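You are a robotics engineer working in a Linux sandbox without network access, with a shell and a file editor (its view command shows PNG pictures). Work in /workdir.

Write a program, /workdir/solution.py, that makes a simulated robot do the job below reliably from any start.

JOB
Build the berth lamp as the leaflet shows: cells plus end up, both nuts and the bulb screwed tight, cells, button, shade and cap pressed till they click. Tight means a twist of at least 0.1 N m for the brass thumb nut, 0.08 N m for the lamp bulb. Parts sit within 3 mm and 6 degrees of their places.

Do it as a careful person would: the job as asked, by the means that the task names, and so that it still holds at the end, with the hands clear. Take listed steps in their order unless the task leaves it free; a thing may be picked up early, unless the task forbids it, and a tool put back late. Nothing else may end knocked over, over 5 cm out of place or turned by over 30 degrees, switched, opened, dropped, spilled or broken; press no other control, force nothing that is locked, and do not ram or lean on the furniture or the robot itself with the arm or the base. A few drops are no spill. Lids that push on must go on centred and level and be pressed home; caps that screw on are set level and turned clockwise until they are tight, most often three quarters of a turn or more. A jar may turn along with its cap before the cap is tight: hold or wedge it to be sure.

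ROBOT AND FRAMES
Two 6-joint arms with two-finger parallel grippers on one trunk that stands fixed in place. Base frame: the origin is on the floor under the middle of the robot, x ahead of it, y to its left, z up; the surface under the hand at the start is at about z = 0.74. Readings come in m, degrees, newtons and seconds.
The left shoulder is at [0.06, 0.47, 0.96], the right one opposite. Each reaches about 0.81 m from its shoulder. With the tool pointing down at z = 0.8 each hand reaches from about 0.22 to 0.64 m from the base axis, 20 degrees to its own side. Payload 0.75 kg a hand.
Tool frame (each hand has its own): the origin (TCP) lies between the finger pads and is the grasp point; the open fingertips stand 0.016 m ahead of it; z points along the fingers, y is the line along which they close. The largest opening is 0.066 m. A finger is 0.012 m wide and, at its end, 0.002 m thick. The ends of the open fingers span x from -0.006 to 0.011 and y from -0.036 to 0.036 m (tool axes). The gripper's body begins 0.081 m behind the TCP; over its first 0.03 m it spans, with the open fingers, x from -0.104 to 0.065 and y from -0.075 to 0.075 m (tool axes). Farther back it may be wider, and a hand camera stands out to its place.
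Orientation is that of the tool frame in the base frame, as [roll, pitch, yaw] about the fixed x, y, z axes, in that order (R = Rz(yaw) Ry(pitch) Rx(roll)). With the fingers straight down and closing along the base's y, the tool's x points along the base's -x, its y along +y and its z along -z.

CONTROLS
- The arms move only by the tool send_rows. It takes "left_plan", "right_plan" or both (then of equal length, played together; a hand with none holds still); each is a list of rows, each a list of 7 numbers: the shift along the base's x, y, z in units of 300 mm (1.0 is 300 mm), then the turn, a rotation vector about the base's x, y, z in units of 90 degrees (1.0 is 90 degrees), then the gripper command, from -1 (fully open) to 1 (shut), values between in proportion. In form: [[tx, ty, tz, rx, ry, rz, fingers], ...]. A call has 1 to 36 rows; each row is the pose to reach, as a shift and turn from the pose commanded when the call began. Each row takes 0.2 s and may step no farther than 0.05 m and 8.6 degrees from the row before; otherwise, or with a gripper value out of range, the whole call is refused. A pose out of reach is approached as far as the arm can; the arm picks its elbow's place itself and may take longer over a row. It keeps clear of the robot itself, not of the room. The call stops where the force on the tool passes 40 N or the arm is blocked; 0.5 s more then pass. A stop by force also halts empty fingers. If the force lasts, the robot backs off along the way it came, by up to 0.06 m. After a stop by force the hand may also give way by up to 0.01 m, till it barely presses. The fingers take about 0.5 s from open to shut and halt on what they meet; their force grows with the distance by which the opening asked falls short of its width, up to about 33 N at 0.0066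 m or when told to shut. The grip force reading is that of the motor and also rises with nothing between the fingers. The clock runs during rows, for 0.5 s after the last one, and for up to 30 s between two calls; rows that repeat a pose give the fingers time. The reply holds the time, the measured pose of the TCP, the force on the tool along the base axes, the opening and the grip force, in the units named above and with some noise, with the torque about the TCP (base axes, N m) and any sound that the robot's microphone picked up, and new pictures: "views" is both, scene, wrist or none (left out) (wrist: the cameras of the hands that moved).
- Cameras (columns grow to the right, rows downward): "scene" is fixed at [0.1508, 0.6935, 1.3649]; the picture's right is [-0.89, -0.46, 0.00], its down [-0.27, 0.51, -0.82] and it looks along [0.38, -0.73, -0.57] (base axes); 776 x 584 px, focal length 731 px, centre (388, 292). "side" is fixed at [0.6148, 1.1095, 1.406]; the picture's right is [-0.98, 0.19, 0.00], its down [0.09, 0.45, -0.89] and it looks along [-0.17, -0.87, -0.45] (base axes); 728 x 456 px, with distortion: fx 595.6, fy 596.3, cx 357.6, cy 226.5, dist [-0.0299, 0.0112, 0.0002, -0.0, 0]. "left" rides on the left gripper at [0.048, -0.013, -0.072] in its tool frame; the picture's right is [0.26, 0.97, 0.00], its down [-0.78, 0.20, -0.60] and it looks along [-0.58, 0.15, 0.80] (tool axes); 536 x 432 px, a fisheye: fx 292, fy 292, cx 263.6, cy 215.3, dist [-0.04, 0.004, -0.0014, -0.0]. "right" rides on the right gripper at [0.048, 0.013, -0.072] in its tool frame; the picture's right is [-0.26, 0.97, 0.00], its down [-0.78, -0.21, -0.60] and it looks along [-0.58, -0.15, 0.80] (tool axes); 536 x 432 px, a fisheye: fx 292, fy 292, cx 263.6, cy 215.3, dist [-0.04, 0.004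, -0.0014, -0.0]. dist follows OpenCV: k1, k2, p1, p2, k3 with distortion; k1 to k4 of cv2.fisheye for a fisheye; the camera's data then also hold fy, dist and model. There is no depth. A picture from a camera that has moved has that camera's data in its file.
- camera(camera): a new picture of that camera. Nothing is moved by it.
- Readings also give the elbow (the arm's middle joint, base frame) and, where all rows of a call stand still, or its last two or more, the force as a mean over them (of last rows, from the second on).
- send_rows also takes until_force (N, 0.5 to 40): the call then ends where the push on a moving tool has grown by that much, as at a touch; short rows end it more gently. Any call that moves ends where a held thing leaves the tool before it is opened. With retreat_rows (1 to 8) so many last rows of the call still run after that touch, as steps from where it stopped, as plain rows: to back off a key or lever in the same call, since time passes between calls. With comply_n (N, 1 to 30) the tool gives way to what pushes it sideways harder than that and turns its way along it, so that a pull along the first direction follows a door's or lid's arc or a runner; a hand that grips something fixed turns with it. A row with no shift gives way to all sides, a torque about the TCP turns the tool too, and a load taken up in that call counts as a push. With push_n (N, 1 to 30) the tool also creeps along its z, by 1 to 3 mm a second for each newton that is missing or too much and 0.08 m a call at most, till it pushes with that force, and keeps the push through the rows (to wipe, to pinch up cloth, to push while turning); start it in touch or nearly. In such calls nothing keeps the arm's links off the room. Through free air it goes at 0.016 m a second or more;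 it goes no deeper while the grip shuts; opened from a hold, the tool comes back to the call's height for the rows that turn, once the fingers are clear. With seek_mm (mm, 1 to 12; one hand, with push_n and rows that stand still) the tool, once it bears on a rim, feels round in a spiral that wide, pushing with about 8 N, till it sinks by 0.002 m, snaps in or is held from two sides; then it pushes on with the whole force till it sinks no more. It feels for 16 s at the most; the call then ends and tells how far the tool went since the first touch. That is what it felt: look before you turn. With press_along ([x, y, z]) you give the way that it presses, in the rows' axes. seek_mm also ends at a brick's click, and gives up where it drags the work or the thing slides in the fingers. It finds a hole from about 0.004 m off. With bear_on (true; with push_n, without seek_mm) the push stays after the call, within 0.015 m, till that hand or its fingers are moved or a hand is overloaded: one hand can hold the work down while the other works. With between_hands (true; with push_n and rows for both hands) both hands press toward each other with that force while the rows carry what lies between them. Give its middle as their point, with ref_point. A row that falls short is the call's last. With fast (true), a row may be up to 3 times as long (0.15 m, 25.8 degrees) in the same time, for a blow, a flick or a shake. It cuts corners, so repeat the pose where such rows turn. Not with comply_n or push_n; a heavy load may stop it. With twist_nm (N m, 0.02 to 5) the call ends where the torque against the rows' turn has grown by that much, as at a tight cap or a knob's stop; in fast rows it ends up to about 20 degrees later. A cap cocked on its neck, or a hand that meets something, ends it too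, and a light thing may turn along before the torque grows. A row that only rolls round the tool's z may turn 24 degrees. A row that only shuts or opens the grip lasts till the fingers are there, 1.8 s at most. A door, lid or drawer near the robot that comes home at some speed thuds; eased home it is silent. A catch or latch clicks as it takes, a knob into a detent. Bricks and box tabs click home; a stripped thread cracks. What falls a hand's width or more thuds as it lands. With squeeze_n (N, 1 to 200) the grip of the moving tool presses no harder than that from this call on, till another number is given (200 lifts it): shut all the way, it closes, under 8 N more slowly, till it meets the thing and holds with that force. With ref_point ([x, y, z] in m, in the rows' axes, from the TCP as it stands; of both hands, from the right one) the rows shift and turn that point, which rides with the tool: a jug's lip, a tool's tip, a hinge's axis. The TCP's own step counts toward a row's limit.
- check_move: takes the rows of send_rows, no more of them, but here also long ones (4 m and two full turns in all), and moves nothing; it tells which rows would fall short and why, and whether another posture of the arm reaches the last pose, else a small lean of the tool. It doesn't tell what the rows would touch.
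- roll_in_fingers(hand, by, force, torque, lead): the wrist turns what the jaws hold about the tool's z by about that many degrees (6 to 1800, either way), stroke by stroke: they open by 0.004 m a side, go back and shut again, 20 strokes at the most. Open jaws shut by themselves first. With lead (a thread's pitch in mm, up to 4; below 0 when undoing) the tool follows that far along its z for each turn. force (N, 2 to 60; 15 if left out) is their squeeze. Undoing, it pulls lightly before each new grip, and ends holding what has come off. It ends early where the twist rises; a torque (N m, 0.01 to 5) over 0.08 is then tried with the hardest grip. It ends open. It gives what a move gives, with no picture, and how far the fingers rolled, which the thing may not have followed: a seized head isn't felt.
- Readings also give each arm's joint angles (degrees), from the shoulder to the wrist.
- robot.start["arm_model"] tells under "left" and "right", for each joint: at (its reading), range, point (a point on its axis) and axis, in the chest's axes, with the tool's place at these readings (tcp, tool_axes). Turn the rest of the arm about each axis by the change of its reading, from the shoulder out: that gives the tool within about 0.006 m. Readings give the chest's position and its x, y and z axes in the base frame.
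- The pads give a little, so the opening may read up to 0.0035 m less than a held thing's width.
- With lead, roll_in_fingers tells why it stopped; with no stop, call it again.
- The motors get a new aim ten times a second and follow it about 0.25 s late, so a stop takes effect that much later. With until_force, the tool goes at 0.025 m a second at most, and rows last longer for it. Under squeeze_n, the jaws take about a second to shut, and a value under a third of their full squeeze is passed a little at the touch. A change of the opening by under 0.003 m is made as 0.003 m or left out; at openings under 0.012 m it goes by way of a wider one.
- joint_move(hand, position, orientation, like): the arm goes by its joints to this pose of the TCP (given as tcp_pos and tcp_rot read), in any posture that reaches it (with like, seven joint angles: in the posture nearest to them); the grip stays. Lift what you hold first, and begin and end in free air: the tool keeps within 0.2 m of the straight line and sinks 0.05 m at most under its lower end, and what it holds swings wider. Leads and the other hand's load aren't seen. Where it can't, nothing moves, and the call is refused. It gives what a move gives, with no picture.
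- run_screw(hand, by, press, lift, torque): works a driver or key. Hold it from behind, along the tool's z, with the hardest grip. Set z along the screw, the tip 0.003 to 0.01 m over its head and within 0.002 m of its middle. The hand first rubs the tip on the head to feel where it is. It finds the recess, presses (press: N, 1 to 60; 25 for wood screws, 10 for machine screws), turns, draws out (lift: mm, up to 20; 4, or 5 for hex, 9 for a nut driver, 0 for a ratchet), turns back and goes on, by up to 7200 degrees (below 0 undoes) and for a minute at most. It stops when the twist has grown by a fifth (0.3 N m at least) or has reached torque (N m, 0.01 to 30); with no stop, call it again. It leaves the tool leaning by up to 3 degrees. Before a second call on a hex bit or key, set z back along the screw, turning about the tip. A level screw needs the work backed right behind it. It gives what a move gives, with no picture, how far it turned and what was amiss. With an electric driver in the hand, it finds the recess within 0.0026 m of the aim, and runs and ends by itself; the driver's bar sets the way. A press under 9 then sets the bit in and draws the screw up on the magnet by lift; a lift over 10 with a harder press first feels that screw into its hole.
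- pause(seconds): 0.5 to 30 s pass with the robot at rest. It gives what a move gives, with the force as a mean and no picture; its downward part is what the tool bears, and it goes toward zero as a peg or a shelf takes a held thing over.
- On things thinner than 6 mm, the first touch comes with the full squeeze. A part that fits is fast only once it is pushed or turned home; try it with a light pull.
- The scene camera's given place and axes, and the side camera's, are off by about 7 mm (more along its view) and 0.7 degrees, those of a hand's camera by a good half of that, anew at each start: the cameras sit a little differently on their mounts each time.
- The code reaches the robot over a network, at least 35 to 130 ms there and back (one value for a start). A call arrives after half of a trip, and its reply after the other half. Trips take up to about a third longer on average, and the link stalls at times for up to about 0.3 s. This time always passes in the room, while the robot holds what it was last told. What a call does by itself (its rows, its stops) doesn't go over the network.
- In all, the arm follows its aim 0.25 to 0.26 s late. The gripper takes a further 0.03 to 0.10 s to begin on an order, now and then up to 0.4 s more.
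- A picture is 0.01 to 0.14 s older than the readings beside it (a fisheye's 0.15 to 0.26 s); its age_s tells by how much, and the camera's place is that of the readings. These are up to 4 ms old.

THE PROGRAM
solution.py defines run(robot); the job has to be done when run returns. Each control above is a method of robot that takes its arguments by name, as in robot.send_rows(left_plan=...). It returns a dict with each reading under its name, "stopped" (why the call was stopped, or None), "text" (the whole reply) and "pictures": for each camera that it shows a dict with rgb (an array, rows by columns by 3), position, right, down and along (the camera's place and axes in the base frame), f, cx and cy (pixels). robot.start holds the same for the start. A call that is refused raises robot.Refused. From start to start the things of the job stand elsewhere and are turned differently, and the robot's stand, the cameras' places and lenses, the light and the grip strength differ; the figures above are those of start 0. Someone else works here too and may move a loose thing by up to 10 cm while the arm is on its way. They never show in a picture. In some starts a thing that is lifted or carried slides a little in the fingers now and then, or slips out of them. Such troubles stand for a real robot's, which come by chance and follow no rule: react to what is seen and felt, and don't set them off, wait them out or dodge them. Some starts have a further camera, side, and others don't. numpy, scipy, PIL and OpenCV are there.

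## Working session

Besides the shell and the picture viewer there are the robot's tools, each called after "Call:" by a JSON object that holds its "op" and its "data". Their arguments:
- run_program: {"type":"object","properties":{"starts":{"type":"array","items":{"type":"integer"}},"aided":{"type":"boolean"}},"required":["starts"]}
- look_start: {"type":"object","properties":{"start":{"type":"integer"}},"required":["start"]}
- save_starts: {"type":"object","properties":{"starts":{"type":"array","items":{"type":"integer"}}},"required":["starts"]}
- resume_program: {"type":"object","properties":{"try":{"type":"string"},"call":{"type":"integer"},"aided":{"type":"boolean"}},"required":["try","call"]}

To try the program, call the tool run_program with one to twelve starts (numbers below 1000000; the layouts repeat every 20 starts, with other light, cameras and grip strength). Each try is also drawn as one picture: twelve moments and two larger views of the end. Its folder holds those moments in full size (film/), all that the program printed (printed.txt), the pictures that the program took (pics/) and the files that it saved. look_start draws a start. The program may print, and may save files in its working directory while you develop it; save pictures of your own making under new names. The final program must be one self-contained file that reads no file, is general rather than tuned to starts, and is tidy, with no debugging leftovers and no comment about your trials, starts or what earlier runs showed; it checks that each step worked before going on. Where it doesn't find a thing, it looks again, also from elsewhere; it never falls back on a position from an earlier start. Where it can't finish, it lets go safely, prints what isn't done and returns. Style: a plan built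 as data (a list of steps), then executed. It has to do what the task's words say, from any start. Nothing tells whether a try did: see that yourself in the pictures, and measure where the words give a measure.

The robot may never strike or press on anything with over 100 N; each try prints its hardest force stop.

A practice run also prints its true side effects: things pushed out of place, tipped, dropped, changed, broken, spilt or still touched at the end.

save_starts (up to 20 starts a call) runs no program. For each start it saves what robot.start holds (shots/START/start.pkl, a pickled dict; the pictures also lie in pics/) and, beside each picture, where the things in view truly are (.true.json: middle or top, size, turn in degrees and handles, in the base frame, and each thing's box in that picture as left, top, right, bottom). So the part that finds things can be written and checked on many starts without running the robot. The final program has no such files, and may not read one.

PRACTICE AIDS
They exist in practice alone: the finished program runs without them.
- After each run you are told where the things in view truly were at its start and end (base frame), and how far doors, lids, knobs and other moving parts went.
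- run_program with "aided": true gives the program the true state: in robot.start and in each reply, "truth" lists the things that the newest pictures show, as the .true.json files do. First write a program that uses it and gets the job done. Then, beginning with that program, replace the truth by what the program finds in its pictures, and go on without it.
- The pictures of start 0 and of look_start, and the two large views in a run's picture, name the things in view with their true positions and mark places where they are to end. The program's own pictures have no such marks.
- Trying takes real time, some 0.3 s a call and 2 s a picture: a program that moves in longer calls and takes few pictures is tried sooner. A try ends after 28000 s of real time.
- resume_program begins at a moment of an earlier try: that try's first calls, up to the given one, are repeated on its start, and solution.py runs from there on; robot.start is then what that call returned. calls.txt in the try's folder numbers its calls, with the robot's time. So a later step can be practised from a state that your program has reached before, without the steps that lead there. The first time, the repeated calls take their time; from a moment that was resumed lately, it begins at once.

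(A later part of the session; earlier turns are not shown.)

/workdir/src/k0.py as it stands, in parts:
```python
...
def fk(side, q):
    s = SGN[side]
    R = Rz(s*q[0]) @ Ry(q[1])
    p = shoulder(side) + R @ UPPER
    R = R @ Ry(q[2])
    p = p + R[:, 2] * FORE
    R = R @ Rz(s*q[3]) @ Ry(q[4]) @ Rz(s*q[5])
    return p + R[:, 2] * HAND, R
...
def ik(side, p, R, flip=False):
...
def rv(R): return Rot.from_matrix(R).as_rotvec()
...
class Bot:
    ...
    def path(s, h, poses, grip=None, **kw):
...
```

```bash
cd /workdir; cat > tools/an6.py <<'E'
import sys; sys.path.insert(0,'src')
from k0 import *
np.set_printoptions(precision=2,suppress=True,linewidth=220)
def jac(h,q):
    p,R=fk(h,q); J=np.zeros((6,6))
    for j in range(6):
        d=np.zeros(6); d[j]=1e-6; p2,R2=fk(h,q+d); J[:3,j]=(p2-p)/1e-6; J[3:,j]=rv(R2@R.T)/1e-6
    return J
def qm(e,h):
    q=np.radians(np.delete(e[h+'_joint angles'],2)); p,R=fk(h,q); J=jac(h,q)
    Rr=Rot.from_euler('xyz',e[h+'_tcp_rot'],degrees=True).as_matrix()
    W=np.r_[[1/1e-4]*3,[1/8e-4]*3]; A=np.vstack([J*W[:,None],np.eye(6)/7e-4])
    return q+np.linalg.lstsq(A,np.r_[W*np.r_[e[h+'_tcp_pos']-p,rv(Rr@R.T)],np.zeros(6)],rcond=None)[0]
if __name__=='__main__':
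  for run in sys.argv[1:]:
    L=pickle.load(open(run+'/log.pkl','rb')); h='left'
    cur=None; rows=[]
    for e in L:
        if 'id' in e:
            j,a=e['id']
            if j!=cur:
                cur=j; rows.append([j,[],[]])
            q=np.degrees(qm(e,h)); qc=np.degrees(ik(h,*e['cmd'][h]))
            rows[-1][1].append(q[j]); rows[-1][2].append(qc[j]-q[j])
    for j,q,dq in rows:
        print('j',j,'q0 %.1f'%q[0]); print('  q ',np.array(q)-q[0]); print('  dq',np.array(dq))
E
python3 tools/an6.py runs/005_start0; python3 tools/an6.py runs/005_start9 | grep -v " q "
```

```text
j 0 q0 44.7
  q  [ 0.    0.04  0.05 -0.32 -0.52 -0.84 -1.1  -1.44 -1.67 -1.99 -2.65 -2.69 -2.69 -2.38 -2.09 -1.77 -1.47 -1.19 -0.91 -0.77 -0.05 -0.01 -1.19]
  dq [ 0.35  0.32  0.    0.07 -0.03 -0.01 -0.05 -0.01 -0.08 -0.05  0.    0.04  0.34  0.33  0.35  0.32  0.32  0.34  0.36  0.52  0.4   0.36  0.04]
j 1 q0 50.5
  q  [ 0.    0.06  0.12  0.14  0.16  0.13  0.12 -0.34 -0.72 -1.15 -2.19 -2.29 -2.34 -2.36 -2.39 -2.38 -2.38 -1.77 -1.34 -0.87 -0.19 -0.12 -0.1 ]
  dq [ 1.55  1.48  0.91  0.37 -0.17 -0.66 -1.17 -1.23 -1.38 -1.46 -1.46 -1.37 -0.8  -0.26  0.29  0.81  1.32  1.24  1.32  1.37  1.74  1.67 -0.95]
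j 2 q0 48.5
  q  [ 0.    0.13  0.22 -0.51 -0.5  -1.03 -1.89 -2.11 -2.7  -3.38 -4.2  -4.28 -4.22 -3.98 -3.3  -2.91 -2.21 -1.59 -1.52 -0.92 -0.1  -0.02 -1.77]
  dq [-1.42 -1.55 -2.17 -1.96 -2.48 -2.47 -2.13 -2.43 -2.36 -2.2  -2.42 -2.34 -1.88 -1.6  -1.76 -1.63 -1.81 -1.91 -1.46 -1.54 -1.32 -1.4  -2.25]
j 3 q0 3.2
  q  [ 0.    0.19  0.1  -0.57 -1.2  -1.9  -2.58 -3.18 -3.42 -4.07 -5.27 -5.48 -5.29 -4.65 -3.99 -3.37 -2.69 -2.07 -1.48 -0.8   0.29  0.33 -2.15]
  dq [-0.18 -0.37 -0.88 -0.82 -0.78 -0.68 -0.6  -0.6  -0.97 -0.91 -0.91 -0.7  -0.29 -0.33 -0.39 -0.41 -0.49 -0.51 -0.5  -0.58 -0.47 -0.51 -1.03]
j 4 q0 87.3
  q  [ 0.    0.11  0.27 -0.12 -0.36 -1.35 -1.54 -2.3  -2.92 -3.45 -4.55 -4.73 -4.46 -3.57 -3.18 -3.08 -2.54 -1.77 -1.46 -1.28  0.43  0.44 -1.38]
  dq [1.29 1.18 0.52 0.41 0.15 0.64 0.34 0.6  0.71 0.74 0.84 1.02 1.25 0.86 0.97 1.37 1.33 1.06 1.25 1.57 0.86 0.86 0.17]
j 5 q0 26.1
  q  [ 0.    0.04 -0.26 -0.67 -1.2  -2.06 -2.47 -3.38 -3.68 -4.63 -5.42 -5.42 -5.48 -5.29 -4.41 -3.51 -3.28 -2.48 -1.78 -1.49  0.14  0.14 -2.8 ]
  dq [ 0.46  0.42  0.12 -0.07 -0.14  0.12 -0.07  0.24 -0.05  0.29 -0.12 -0.12  0.54  0.95  0.67  0.37  0.74  0.54  0.44  0.75  0.33  0.32  0.26]
j 0 q0 47.3
  q  [ 0.    0.07  0.07 -0.18 -0.4  -0.71 -1.   -1.32 -1.62 -2.12 -2.69 -2.77 -2.73 -2.47 -2.12 -1.79 -1.33 -1.26 -0.81 -0.68 -0.06  0.01 -1.  ]
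  dq [ 0.36  0.29 -0.01 -0.06 -0.14 -0.13 -0.14 -0.12 -0.12  0.08  0.05  0.13  0.39  0.43  0.38  0.35  0.19  0.42  0.26  0.44  0.42  0.35 -0.14]
j 1 q0 11.8
  q  [ 0.    0.06  0.07  0.07  0.07 -0.01 -0.53 -1.14 -1.6  -2.17 -3.22 -3.27 -3.29 -3.3  -3.29 -2.81 -2.49 -1.9  -1.43 -0.97  0.13  0.16 -0.53]
  dq [ 1.64  1.58  1.05  0.53  0.02 -0.42 -0.43 -0.34 -0.4  -0.35 -0.34 -0.29  0.25  0.79  1.3   1.34  1.54  1.46  1.51  1.58  1.51  1.49 -0.42]
j 2 q0 121.8
  q  [ 0.    0.12 -0.08 -0.34 -0.92 -1.29 -1.88 -2.23 -2.74 -3.64 -4.25 -4.36 -4.36 -4.21 -3.59 -3.24 -2.59 -2.1  -1.59 -1.09  0.11  0.15 -1.68]
  dq [-0.59 -0.7  -1.03 -1.28 -1.22 -1.38 -1.31 -1.47 -1.49 -1.11 -1.54 -1.43 -0.91 -0.53 -0.63 -0.46 -0.59 -0.57 -0.56 -0.54 -0.7  -0.74 -1.5 ]
j 3 q0 -35.5
  q  [ 0.    0.1  -0.31 -0.62 -1.61 -1.89 -3.03 -3.34 -3.74 -4.19 -5.84 -5.93 -5.14 -4.61 -4.1  -3.43 -3.28 -2.2  -1.7  -1.23  0.01  0.01 -2.62]
  dq [-0.27 -0.37 -0.56 -0.85 -0.46 -0.78 -0.24 -0.53 -0.73 -0.88 -0.43 -0.34 -0.53 -0.46 -0.37 -0.44  0.01 -0.47 -0.37 -0.24 -0.28 -0.28 -0.65]
j 4 q0 37.1
  q  [ 0.    0.1   0.09 -0.41 -0.92 -1.52 -2.11 -2.62 -3.22 -3.86 -4.32 -4.33 -4.5  -4.34 -3.75 -3.24 -2.64 -2.23 -1.35 -1.35 -0.15 -0.15 -1.82]
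  dq [ 0.55  0.44 -0.05 -0.04 -0.03  0.07  0.16  0.16  0.27  0.4  -0.13 -0.12  0.55  0.88  0.8   0.78  0.69  0.78  0.4   0.89  0.7   0.69 -0.14]
j 5 q0 77.9
  q  [ 0.    0.08 -0.33 -0.71 -1.31 -1.94 -2.52 -3.09 -4.1  -4.53 -6.11 -6.3  -5.61 -5.63 -4.82 -3.96 -3.93 -2.63 -2.5  -1.11 -0.21 -0.21 -2.64]
  dq [ 0.37  0.29  0.1  -0.12 -0.11 -0.09 -0.11 -0.14  0.28  0.1   0.48  0.67  0.58  1.2   1.    0.73  1.3   0.6   1.08  0.28  0.58  0.58  0.01]
j 0 q0 44.6
  dq [ 0.45  0.41  0.11  0.1  -0.    0.01  0.03 -0.02  0.   -0.01  0.06  0.13  0.41  0.33  0.3   0.24  0.26  0.27  0.25  0.32  0.26  0.25 -0.11]
j 1 q0 51.2
  dq [ 0.83  0.68  0.17 -0.43 -0.87 -1.43 -1.67 -1.79 -1.39 -1.31 -1.87 -1.79 -1.06 -0.47  0.03  0.61  1.    1.49  1.35  1.25  1.5   1.44 -1.09]
j 2 q0 48.3
  dq [-1.24 -1.33 -1.66 -1.86 -2.3  -2.52 -2.35 -1.87 -2.36 -1.69 -1.54 -1.57 -1.12 -1.29 -1.18 -1.82 -0.94 -1.58 -1.09 -0.99 -1.04 -1.05 -2.22]
j 3 q0 3.2
  dq [-0.21 -0.29 -0.62 -0.48 -0.36 -0.9  -0.7  -0.47 -0.41 -0.59 -0.59 -0.48 -0.31 -0.22 -0.32 -0.29 -0.16 -0.19 -0.21 -0.07 -0.52 -0.57 -0.8 ]
j 4 q0 87.6
  dq [1.03 0.91 0.42 0.64 0.22 0.33 0.88 0.46 1.16 0.77 0.17 0.25 0.84 0.96 1.07 1.26 0.54 1.06 0.72 1.14 1.45 1.4  0.59]
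j 5 q0 26.0
  dq [ 0.57  0.53 -0.07  0.23  0.03 -0.12 -0.02 -0.06 -0.06  0.25  0.05  0.06  0.36  0.77  0.72  0.46  0.76  0.45  0.53  0.46  0.56  0.35 -0.06]
j 0 q0 47.4
  dq [ 0.27  0.25 -0.02 -0.22 -0.28 -0.21 -0.26 -0.23  0.04  0.06 -0.21 -0.12  0.19  0.26  0.27  0.26  0.25  0.36  0.18  0.16  0.33  0.32 -0.15]
j 1 q0 11.9
  dq [ 1.54  1.5   0.98  0.48 -0.05 -0.55 -0.74 -0.77 -0.9  -0.94 -0.85 -0.79 -0.25  0.26  0.79  1.24  1.33  1.45  1.33  1.5   1.52  1.31 -1.03]
j 2 q0 121.2
  dq [ 0.01 -0.31 -0.82 -1.22 -1.07 -1.27 -0.9  -0.99 -1.13 -1.17 -1.12 -1.03 -0.47 -0.25 -0.17 -0.17 -0.28 -0.45 -0.09 -0.18 -0.2  -0.3  -1.3 ]
j 3 q0 -36.2
  dq [ 0.44  0.14 -0.43 -0.52 -0.74  0.15  0.04  0.24  0.32 -0.59 -0.66 -0.56  0.04  0.24  0.64  0.06  0.24  0.34 -0.04  0.63  0.45  0.24 -0.45]
j 4 q0 36.9
  dq [ 0.74  0.57  0.07 -0.13 -0.15  0.07  0.19  0.18  0.3  -0.03 -0.22  0.08  0.47  0.66  0.46  0.47  0.36  0.78  0.46  0.41  0.67  0.56 -0.32]
j 5 q0 77.8
  dq [ 0.51  0.39 -0.33 -0.43  0.19  0.39 -0.11  0.28  0.31  0.19  0.1   0.2   0.89  0.32  0.82  0.39  0.6   1.2  -0.04  0.39  0.9   0.9  -0.3 ]
```

```bash
cd /workdir && ls -la . src tools out runs && wc -l src/* tools/*
```

```text
.:
total 52
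drwxr-xr-x 10 agent agent 4096 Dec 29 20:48 .
drwxr-xr-x 22 root  root  4096 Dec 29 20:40 ..
drwxr-xr-x  2 agent agent 4096 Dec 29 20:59 exp
drwxr-xr-x  2 agent agent 4096 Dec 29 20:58 out
drwxr-xr-x  2 agent agent 4096 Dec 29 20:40 pics
drwxr-xr-x  7 agent agent 4096 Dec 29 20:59 runs
drwxr-xr-x 22 agent agent 4096 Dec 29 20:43 shots
-rw-r--r--  1 agent agent 6127 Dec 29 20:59 solution.py
drwxr-xr-x  2 agent agent 4096 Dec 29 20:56 src
drwxr-xr-x  3 agent agent 4096 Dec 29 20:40 start0
drwxr-xr-x  2 agent agent 4096 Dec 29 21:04 tools

out:
total 14032
drwxr-xr-x  2 agent agent    4096 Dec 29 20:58 .
drwxr-xr-x 10 agent agent    4096 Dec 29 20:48 ..
-rw-r--r--  1 agent agent 1729380 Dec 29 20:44 a.png
-rw-r--r--  1 agent agent 1072328 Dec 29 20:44 b.png
-rw-r--r--  1 agent agent    7085 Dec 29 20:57 b4.pkl
-rw-r--r--  1 agent agent    8321 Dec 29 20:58 b5.pkl
-rw-r--r--  1 agent agent 2239002 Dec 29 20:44 leaf.png
-rw-r--r--  1 agent agent 3004901 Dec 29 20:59 m.png
-rw-r--r--  1 agent agent 3557864 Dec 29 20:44 m1.png
-rw-r--r--  1 agent agent 2718745 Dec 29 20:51 m2.png
-rw-r--r--  1 agent agent    6639 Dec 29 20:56 v4.pkl

runs:
total 28
drwxr-xr-x  7 agent agent 4096 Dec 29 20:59 .
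drwxr-xr-x 10 agent agent 4096 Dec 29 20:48 ..
drwxr-xr-x  3 agent agent 4096 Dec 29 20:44 002_start11
drwxr-xr-x  4 agent agent 4096 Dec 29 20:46 003_start1
drwxr-xr-x  4 agent agent 4096 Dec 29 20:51 004_start1
drwxr-xr-x  4 agent agent 4096 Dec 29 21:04 005_start0
drwxr-xr-x  4 agent agent 4096 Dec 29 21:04 005_start9

src:
total 52
drwxr-xr-x  2 agent agent  4096 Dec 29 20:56 .
drwxr-xr-x 10 agent agent  4096 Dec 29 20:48 ..
-rw-r--r--  1 agent agent 10360 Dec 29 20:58 a_geom.py
-rw-r--r--  1 agent agent  1892 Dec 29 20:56 b_models0.py
-rw-r--r--  1 agent agent 12931 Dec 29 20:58 c_view.py
-rw-r--r--  1 agent agent  1921 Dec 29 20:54 c_view0.py
-rw-r--r--  1 agent agent  4335 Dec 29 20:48 k0.py

tools:
total 52
drwxr-xr-x  2 agent agent 4096 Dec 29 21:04 .
drwxr-xr-x 10 agent agent 4096 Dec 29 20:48 ..
-rw-r--r--  1 agent agent  877 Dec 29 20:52 an1.py
-rw-r--r--  1 agent agent  972 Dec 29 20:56 an2.py
-rw-r--r--  1 agent agent 1119 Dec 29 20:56 an3.py
-rw-r--r--  1 agent agent 3367 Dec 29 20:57 an4.py
-rw-r--r--  1 agent agent 2620 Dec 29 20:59 an5.py
-rw-r--r--  1 agent agent 1155 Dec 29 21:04 an6.py
-rw-r--r--  1 agent agent 3003 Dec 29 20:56 bundle.py
-rw-r--r--  1 agent agent  497 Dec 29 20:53 crop.py
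-rw-r--r--  1 agent agent 1000 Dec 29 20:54 dev.py
-rw-r--r--  1 agent agent 1171 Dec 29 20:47 kin0.py
-rw-r--r--  1 agent agent  853 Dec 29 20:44 mont.py
  259 src/a_geom.py
   21 src/b_models0.py
  254 src/c_view.py
   40 src/c_view0.py
   77 src/k0.py
   19 tools/an1.py
   16 tools/an2.py
   19 tools/an3.py
   43 tools/an4.py
   41 tools/an5.py
   26 tools/an6.py
   53 tools/bundle.py
   11 tools/crop.py
   23 tools/dev.py
   23 tools/kin0.py
   18 tools/mont.py
  943 total
```

```bash
cd /workdir && cat src/k0.py src/a_geom.py
```

```text
import pickle, time
import numpy as np
import cv2
from scipy.spatial.transform import Rotation as Rot

LIMITS = np.radians([[-175, 175], [-104, 70], [2, 178], [-175, 175], [-105, 126], [-175, 175]])
UPPER = np.array([0.05955, 0, 0.3])
FORE, HAND = 0.3, 0.199744
def Rx(a): c,s=np.cos(a),np.sin(a); return np.array([[1,0,0],[0,c,-s],[0,s,c]])
def Ry(a): c,s=np.cos(a),np.sin(a); return np.array([[c,0,s],[0,1,0],[-s,0,c]])
def Rz(a): c,s=np.cos(a),np.sin(a); return np.array([[c,-s,0],[s,c,0],[0,0,1]])
SGN = {'right': 1, 'left': -1}
def shoulder(side): return np.array([0.06, -0.47 * SGN[side], 0.96])
def fk(side, q):
    s = SGN[side]
    R = Rz(s*q[0]) @ Ry(q[1])
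    p = shoulder(side) + R @ UPPER
    R = R @ Ry(q[2])
    p = p + R[:, 2] * FORE
    R = R @ Rz(s*q[3]) @ Ry(q[4]) @ Rz(s*q[5])
    return p + R[:, 2] * HAND, R
def wrap(a): return (a + np.pi) % (2*np.pi) - np.pi
def ik(side, p, R, flip=False):
    s = SGN[side]
    w = p - R[:, 2] * HAND - shoulder(side)
    az = np.arctan2(w[1], w[0]); d = np.linalg.norm(w); L = np.linalg.norm(UPPER); off = np.arctan2(UPPER[0], UPPER[2])
    c = (d*d - L*L - FORE*FORE) / (2*L*FORE)
    if abs(c) > 1: return None
    bend = np.arccos(c)
    q1 = np.arctan2(np.hypot(w[0], w[1]), w[2]) - np.arctan2(FORE*np.sin(bend), L + FORE*np.cos(bend)) - off
    q2 = bend + off
    M = (Rz(az) @ Ry(q1 + q2)).T @ R
    b = np.arccos(np.clip(M[2, 2], -1, 1)); a = np.arctan2(M[1, 2], M[0, 2]); g = np.arctan2(M[2, 1], -M[2, 0])
    if flip: a, b, g = wrap(a + np.pi), -b, wrap(g + np.pi)
    return np.array([s*az, q1, q2, s*a, b, s*g])
DOWN = np.diag([-1., 1, -1])
def tool(yaw=0, lean=0, az=0):
    """yaw about the vertical, then the fingers lean toward azimuth az (degrees)"""
    a = np.radians(az)
    return Rot.from_rotvec(np.radians(lean) * np.array([np.sin(a), -np.cos(a), 0])).as_matrix() @ Rz(np.radians(yaw)) @ DOWN
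def rv(R): return Rot.from_matrix(R).as_rotvec()
def ex(v): return Rot.from_rotvec(v).as_matrix()

class Bot:
    def __init__(s, robot):
        s.robot = robot; s.log = []; s.grip = {'left': -1, 'right': -1}
        s.take(robot.start, 'start', {})
        s.cmd = {h: s.pose(h) for h in SGN}
    def take(s, r, name, args):
        if 'left_tcp_pos' in r: s.r = r
        e = {k: v for k, v in r.items() if k not in ('pictures', 'text')}
        e['pictures'] = {c: {k: (cv2.imencode('.png', v[:, :, ::-1])[1] if k == 'rgb' else v) for k, v in p.items()} for c, p in r['pictures'].items()}
        e['call'] = name; e['args'] = args; e['cmd'] = dict(getattr(s, 'cmd', {})); e['wall'] = time.time()
        s.log.append(e)
        return r
    def save(s): pickle.dump(s.log, open('log.pkl', 'wb'))
    def call(s, name, **a): return s.take(getattr(s.robot, name)(**a), name, a)
    def pose(s, h): return np.array(s.r[h + '_tcp_pos']), Rot.from_euler('xyz', s.r[h + '_tcp_rot'], degrees=True).as_matrix()
    def q(s, h): return np.radians(np.delete(s.r[h + '_joint angles'], 2))
    def path(s, h, poses, grip=None, **kw):
        if grip is not None: s.grip[h] = grip
        for i in range(0, len(poses), 36):
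            p0, R0 = s.cmd[h]
            rows = [[*((p - p0) / 0.3), *(rv(R @ R0.T) / (np.pi / 2)), s.grip[h]] for p, R in poses[i:i + 36]]
            s.cmd[h] = poses[i:i + 36][-1]
            r = s.call('send_rows', **{h + '_plan': np.array(rows).tolist()}, views='none', **kw)
            if r['stopped']:
                print('STOP', h, r['stopped']); s.cmd[h] = s.pose(h); break
        return r
    def go(s, h, p, R=None, grip=None, step=0.045, hold=0, **kw):
        p0, R0 = s.cmd[h]; p = np.array(p, float); R = R0 if R is None else R
        w = rv(R @ R0.T)
        n = int(max(1, np.ceil(np.linalg.norm(p - p0) / step), np.ceil(np.degrees(np.linalg.norm(w)) / 8.2)))
        return s.path(h, [(p0 + (p - p0) * t, ex(w * t) @ R0) for t in np.minimum(1, np.arange(1, n + 1 + hold) / n)], grip, **kw)
    def pic(s, c): return s.call('camera', camera=c)['pictures'][c]
    def show(s, h, tag=''):
        r = s.r; print(tag, h, r['time_s'], r[h+'_tcp_pos'], r[h+'_tcp_rot'], 'F', r[h+'_contact_force'], 'gap', r[h+'_finger_gap'], r[h+'_grip_force'], {k: v for k, v in r.items() if not k.startswith(('left_', 'right_', 'chest', 'left joints', 'right joints', 'truth', 'text', 'pictures', 'time_s', 'arm_model')) and v is not None})
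"""Builds the berth lamp with two arms, guided by pictures and by touch.

Every part has a solid model. Fitting the models' edges to the pictures tells where the
parts are, and also where the hands truly are, which the motors report only roughly.
"""
import cv2
import numpy as np
from scipy.spatial import ConvexHull
from scipy.spatial.transform import Rotation

MM = 0.001
DEG = np.pi / 180
EX, EY, EZ = np.eye(3)


# ---------------------------------------------------------------- poses

def unit(v):
    v = np.asarray(v, float)
    return v / (np.linalg.norm(v, axis=-1, keepdims=True) + 1e-12)


def norm(v):
    return float(np.linalg.norm(v))


def turn(vector):
    return cv2.Rodrigues(np.asarray(vector, float))[0]


def turn_vector(matrix):
    return Rotation.from_matrix(matrix).as_rotvec()


def turn_onto(a, b):
    """The least turn that takes direction a to direction b."""
    a, b = unit(a), unit(b)
    axis = np.cross(a, b)
    if norm(axis) < 1e-9 and a @ b < 0:
        axis = 1e-9 * unit(np.cross(a, EX if abs(a[0]) < 0.9 else EY))
    return turn(axis / max(norm(axis), 1e-15) * np.arctan2(norm(axis), a @ b))


def angle_between(a, b):
    return float(np.arccos(np.clip(unit(a) @ unit(b), -1, 1)))


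def wrap(angle):
    return (angle + np.pi) % (2 * np.pi) - np.pi


def heading(angle):
    return np.array([np.cos(angle), np.sin(angle), 0.0])


def azimuth(v):
    return float(np.arctan2(v[1], v[0]))


def pose(position=(0, 0, 0), rotation=None):
    T = np.eye(4)
    T[:3, 3] = position
    if rotation is not None:
        T[:3, :3] = rotation
    return T


def inverse(T):
    return pose(-T[:3, :3].T @ T[:3, 3], T[:3, :3].T)


def apply(T, points):
    return np.asarray(points, float) @ T[:3, :3].T + T[:3, 3]


def shifted(T, by):
    return pose(T[:3, 3] + by, T[:3, :3])


def nudged(T, step):
    """T after a shift and a turn about its own origin, both in the parent's axes."""
    return pose(T[:3, 3] + step[:3], turn(step[3:]) @ T[:3, :3])


def difference(A, B):
    """The step that nudges B into A."""
    return np.r_[A[:3, 3] - B[:3, 3], turn_vector(A[:3, :3] @ B[:3, :3].T)]


def skew(v):
    return np.array([[0, -v[2], v[1]], [v[2], 0, -v[0]], [-v[1], v[0], 0]])


# ---------------------------------------------------------------- solids

GREY, MAT, WOOD, BLUE, GREEN, WHITE, CREAM, BRASS, DARK, STEEL, ANY = range(11)


def slab_span(origin, direction, low, high):
    d = np.where(np.abs(direction) < 1e-12, 1e-12, direction)
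    a, b = (low - origin) / d, (high - origin) / d
    return np.minimum(a, b), np.maximum(a, b)


class Lathe:
    """A convex solid of revolution about z; profile: (radius, z) in mm, from below."""

    def __init__(self, profile, colour, at=(0, 0), bores=(), creases=False):
        self.profile = np.array(profile, float) * MM
        self.at = np.array([at[0], at[1], 0.0]) * MM
        self.colour, self.bores, self.creases = colour, bores, creases
        radii, heights = self.profile.T
        self.slopes = np.diff(radii) / np.diff(heights)
        self.centre = self.at + EZ * (heights[0] + heights[-1]) / 2
        self.reach = float(np.hypot(radii, heights - self.centre[2]).max())

    def span(self, origin, rays):
        """Where rays enter and leave the solid, and the normal where they enter."""
        o = origin - self.at
        near, far = np.full(len(rays), np.inf), np.full(len(rays), -np.inf)
        normal = np.zeros((len(rays), 3))
        flat, across = (rays[:, :2] ** 2).sum(1), rays[:, :2] @ o[:2]
        for (r0, z0), (_, z1), k in zip(self.profile, self.profile[1:], self.slopes):
            s0, s1 = slab_span(o[2], rays[:, 2], z0, z1)
            r, rate = r0 + k * (o[2] - z0), k * rays[:, 2]
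            a, b, c = flat - rate ** 2, across - r * rate, o[:2] @ o[:2] - r * r
            a = np.where(np.abs(a) < 1e-12, 1e-12, a)
            root = b * b - a * c
            t0, t1 = (-b - np.sqrt(np.abs(root))) / a, (-b + np.sqrt(np.abs(root))) / a
            t0 = np.where((a < 0) & (rate < 0), -np.inf, t0)
            t1 = np.where((a < 0) & (rate > 0), np.inf, t1)
            enter, leave = np.maximum(t0, s0), np.minimum(t1, s1)
            hit = (enter < leave) & (root > 0)
            first = hit & (enter < near)
            near[first], far[hit] = enter[first], np.maximum(far, leave)[hit]
            side = unit(np.c_[unit(o[:2] + rays[first, :2] * enter[first, None]), np.full(first.sum(), -k)])
            normal[first] = np.where((t0 > s0)[first, None], side, -np.sign(rays[first, 2:]) * EZ)
        return near, far, normal

    def circle(self, index, spacing):
        r, z = self.profile[index]
        count = int(np.clip(2 * np.pi * r / spacing, 12, 90))
        angles = (np.arange(count) + 0.5) * 2 * np.pi / count
        out = np.c_[np.cos(angles), np.sin(angles), np.zeros(count)]
        return self.at + r * out + z * EZ, np.cross(EZ, out), out

    def edges(self, eye, spacing):
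        """Points and tangents of the outline and of the sharp edges, as seen from eye."""
        found = []
        last = len(self.profile) - 1
        for i in range(last + 1):
            points, tangents, out = self.circle(i, spacing)
            below = -EZ if i == 0 else out - self.slopes[i - 1] * EZ
            above = EZ if i == last else out - self.slopes[i] * EZ
            lit = [((eye - points) * n).sum(1) > 0 for n in (below, above)]
            keep = (lit[0] | lit[1]) if self.creases or i in (0, last) else (lit[0] != lit[1])
            found.append((points, tangents, keep))
        o = eye - self.at
        for (r0, z0), (r1, z1), k in zip(self.profile, self.profile[1:], self.slopes):
            cosine = (r0 + k * (o[2] - z0)) / (np.hypot(o[0], o[1]) + 1e-9)
            for sign in (-1, 1):
                out = heading(azimuth(o) + sign * np.arccos(np.clip(cosine, -1, 1)))
                found.append(line_points(self.at + r0 * out + z0 * EZ, self.at + r1 * out + z1 * EZ,
                                         spacing, abs(cosine) < 1))
        return found


def line_points(a, b, spacing, keep):
    count = int(np.clip(round(norm(b - a) / spacing), 1, 70))
    points = a + (b - a) * ((np.arange(count) + 0.5) / count)[:, None]
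    return points, np.tile(unit(b - a), (count, 1)), np.full(count, keep)


class Hull:
    """A convex solid with flat faces; corners in mm."""

    def __init__(self, corners, colour, bores=()):
        self.corners = np.array(corners, float) * MM
        self.colour, self.bores = colour, bores
        hull = ConvexHull(self.corners)
        self.planes = np.unique(hull.equations.round(7), axis=0)
        self.centre = (self.corners.min(0) + self.corners.max(0)) / 2
        self.reach = float(np.linalg.norm(self.corners - self.centre, axis=1).max())
        lines = {}
        for i, (face, others) in enumerate(zip(hull.simplices, hull.neighbors)):
            for k, j in enumerate(others):
                normals = hull.equations[[i, j], :3]
                if normals[0] @ normals[1] < 0.9995:
                    lines[tuple(sorted(np.delete(face, k)))] = normals
        self.lines = sorted(lines.items())

    def span(self, origin, rays):
        rate = rays @ self.planes[:, :3].T
        rate[np.abs(rate) < 1e-12] = 1e-12
        t = -(self.planes[:, :3] @ origin + self.planes[:, 3]) / rate
        entries = np.where(rate < 0, t, -np.inf)
        near, far = entries.max(1), np.where(rate > 0, t, np.inf).min(1)
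        return np.where(near < far, near, np.inf), far, self.planes[entries.argmax(1), :3]

    def edges(self, eye, spacing):
        return [line_points(self.corners[i], self.corners[j], spacing,
                            (normals @ (eye - self.corners[i]) > 0).any()) for (i, j), normals in self.lines]


def rod(radius, low, high, colour, at=(0, 0), bores=()):
    return Lathe([(radius, low), (radius, high)], colour, at, bores)


def prism(outline, low, high, colour, bores=()):
    return Hull([(x, y, z) for x, y in outline for z in (low, high)], colour, bores)


def block(length, width, low, high, colour, at=(0, 0), bores=()):
    outline = [(at[0] + a * length / 2, at[1] + b * width / 2) for a in (-1, 1) for b in (-1, 1)]
    return prism(outline, low, high, colour, bores)


def solid_edges(solids, eye, spacing):
    """Points, tangents, a may-be-seen flag and the solid's id along all edges of these solids."""
    found = []
    for solid in solids:
        edges = solid.edges(eye, spacing)
        for bore in solid.bores:
            edges += [(*bore.circle(end, spacing)[:2], True) for end in (0, -1)]
        found += [(p, t, np.broadcast_to(keep, len(p)), np.full(len(p), id(solid))) for p, t, keep in edges]
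    return [np.concatenate(column) for column in zip(*found)]


def cast(bodies, eye, rays):
    """What rays from eye meet first: range, colour, upward part of the normal, body's index, solid's id."""
    depth, colour, upward = np.full(len(rays), np.inf), np.full(len(rays), ANY), np.zeros(len(rays))
    owner, which = np.full(len(rays), -1), np.zeros(len(rays), np.int64)
    for number, body in enumerate(bodies):
        origin, local = apply(inverse(body.pose), eye), rays @ body.pose[:3, :3]
        for solid in body.solids:
            towards = solid.centre - origin
            along = local @ towards
            index = np.flatnonzero((towards @ towards - along ** 2 < solid.reach ** 2) & (along > -solid.reach))
            if not len(index):
                continue
            near, far, normal = solid.span(origin, local[index])
            shade, up = np.full(len(index), solid.colour), normal @ body.pose[2, :3]
            for bore in solid.bores:
                enter, leave, _ = bore.span(origin, local[index])
                inside = np.isfinite(near) & (enter <= near + 1e-6) & (leave > near)
                near = np.where(inside, np.where(leave < far - 1e-6, leave, np.inf), near)
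                shade[inside], up[inside] = bore.colour, 0
            first = (near > 0) & (near < depth[index])
            index = index[first]
            depth[index], colour[index], upward[index] = near[first], shade[first], up[first]
            owner[index], which[index] = number, id(solid)
    return depth, colour, upward, owner, which


class Body:
    """Solids at a pose."""

    def __init__(self, solids, at):
        self.solids, self.pose = solids, at
```

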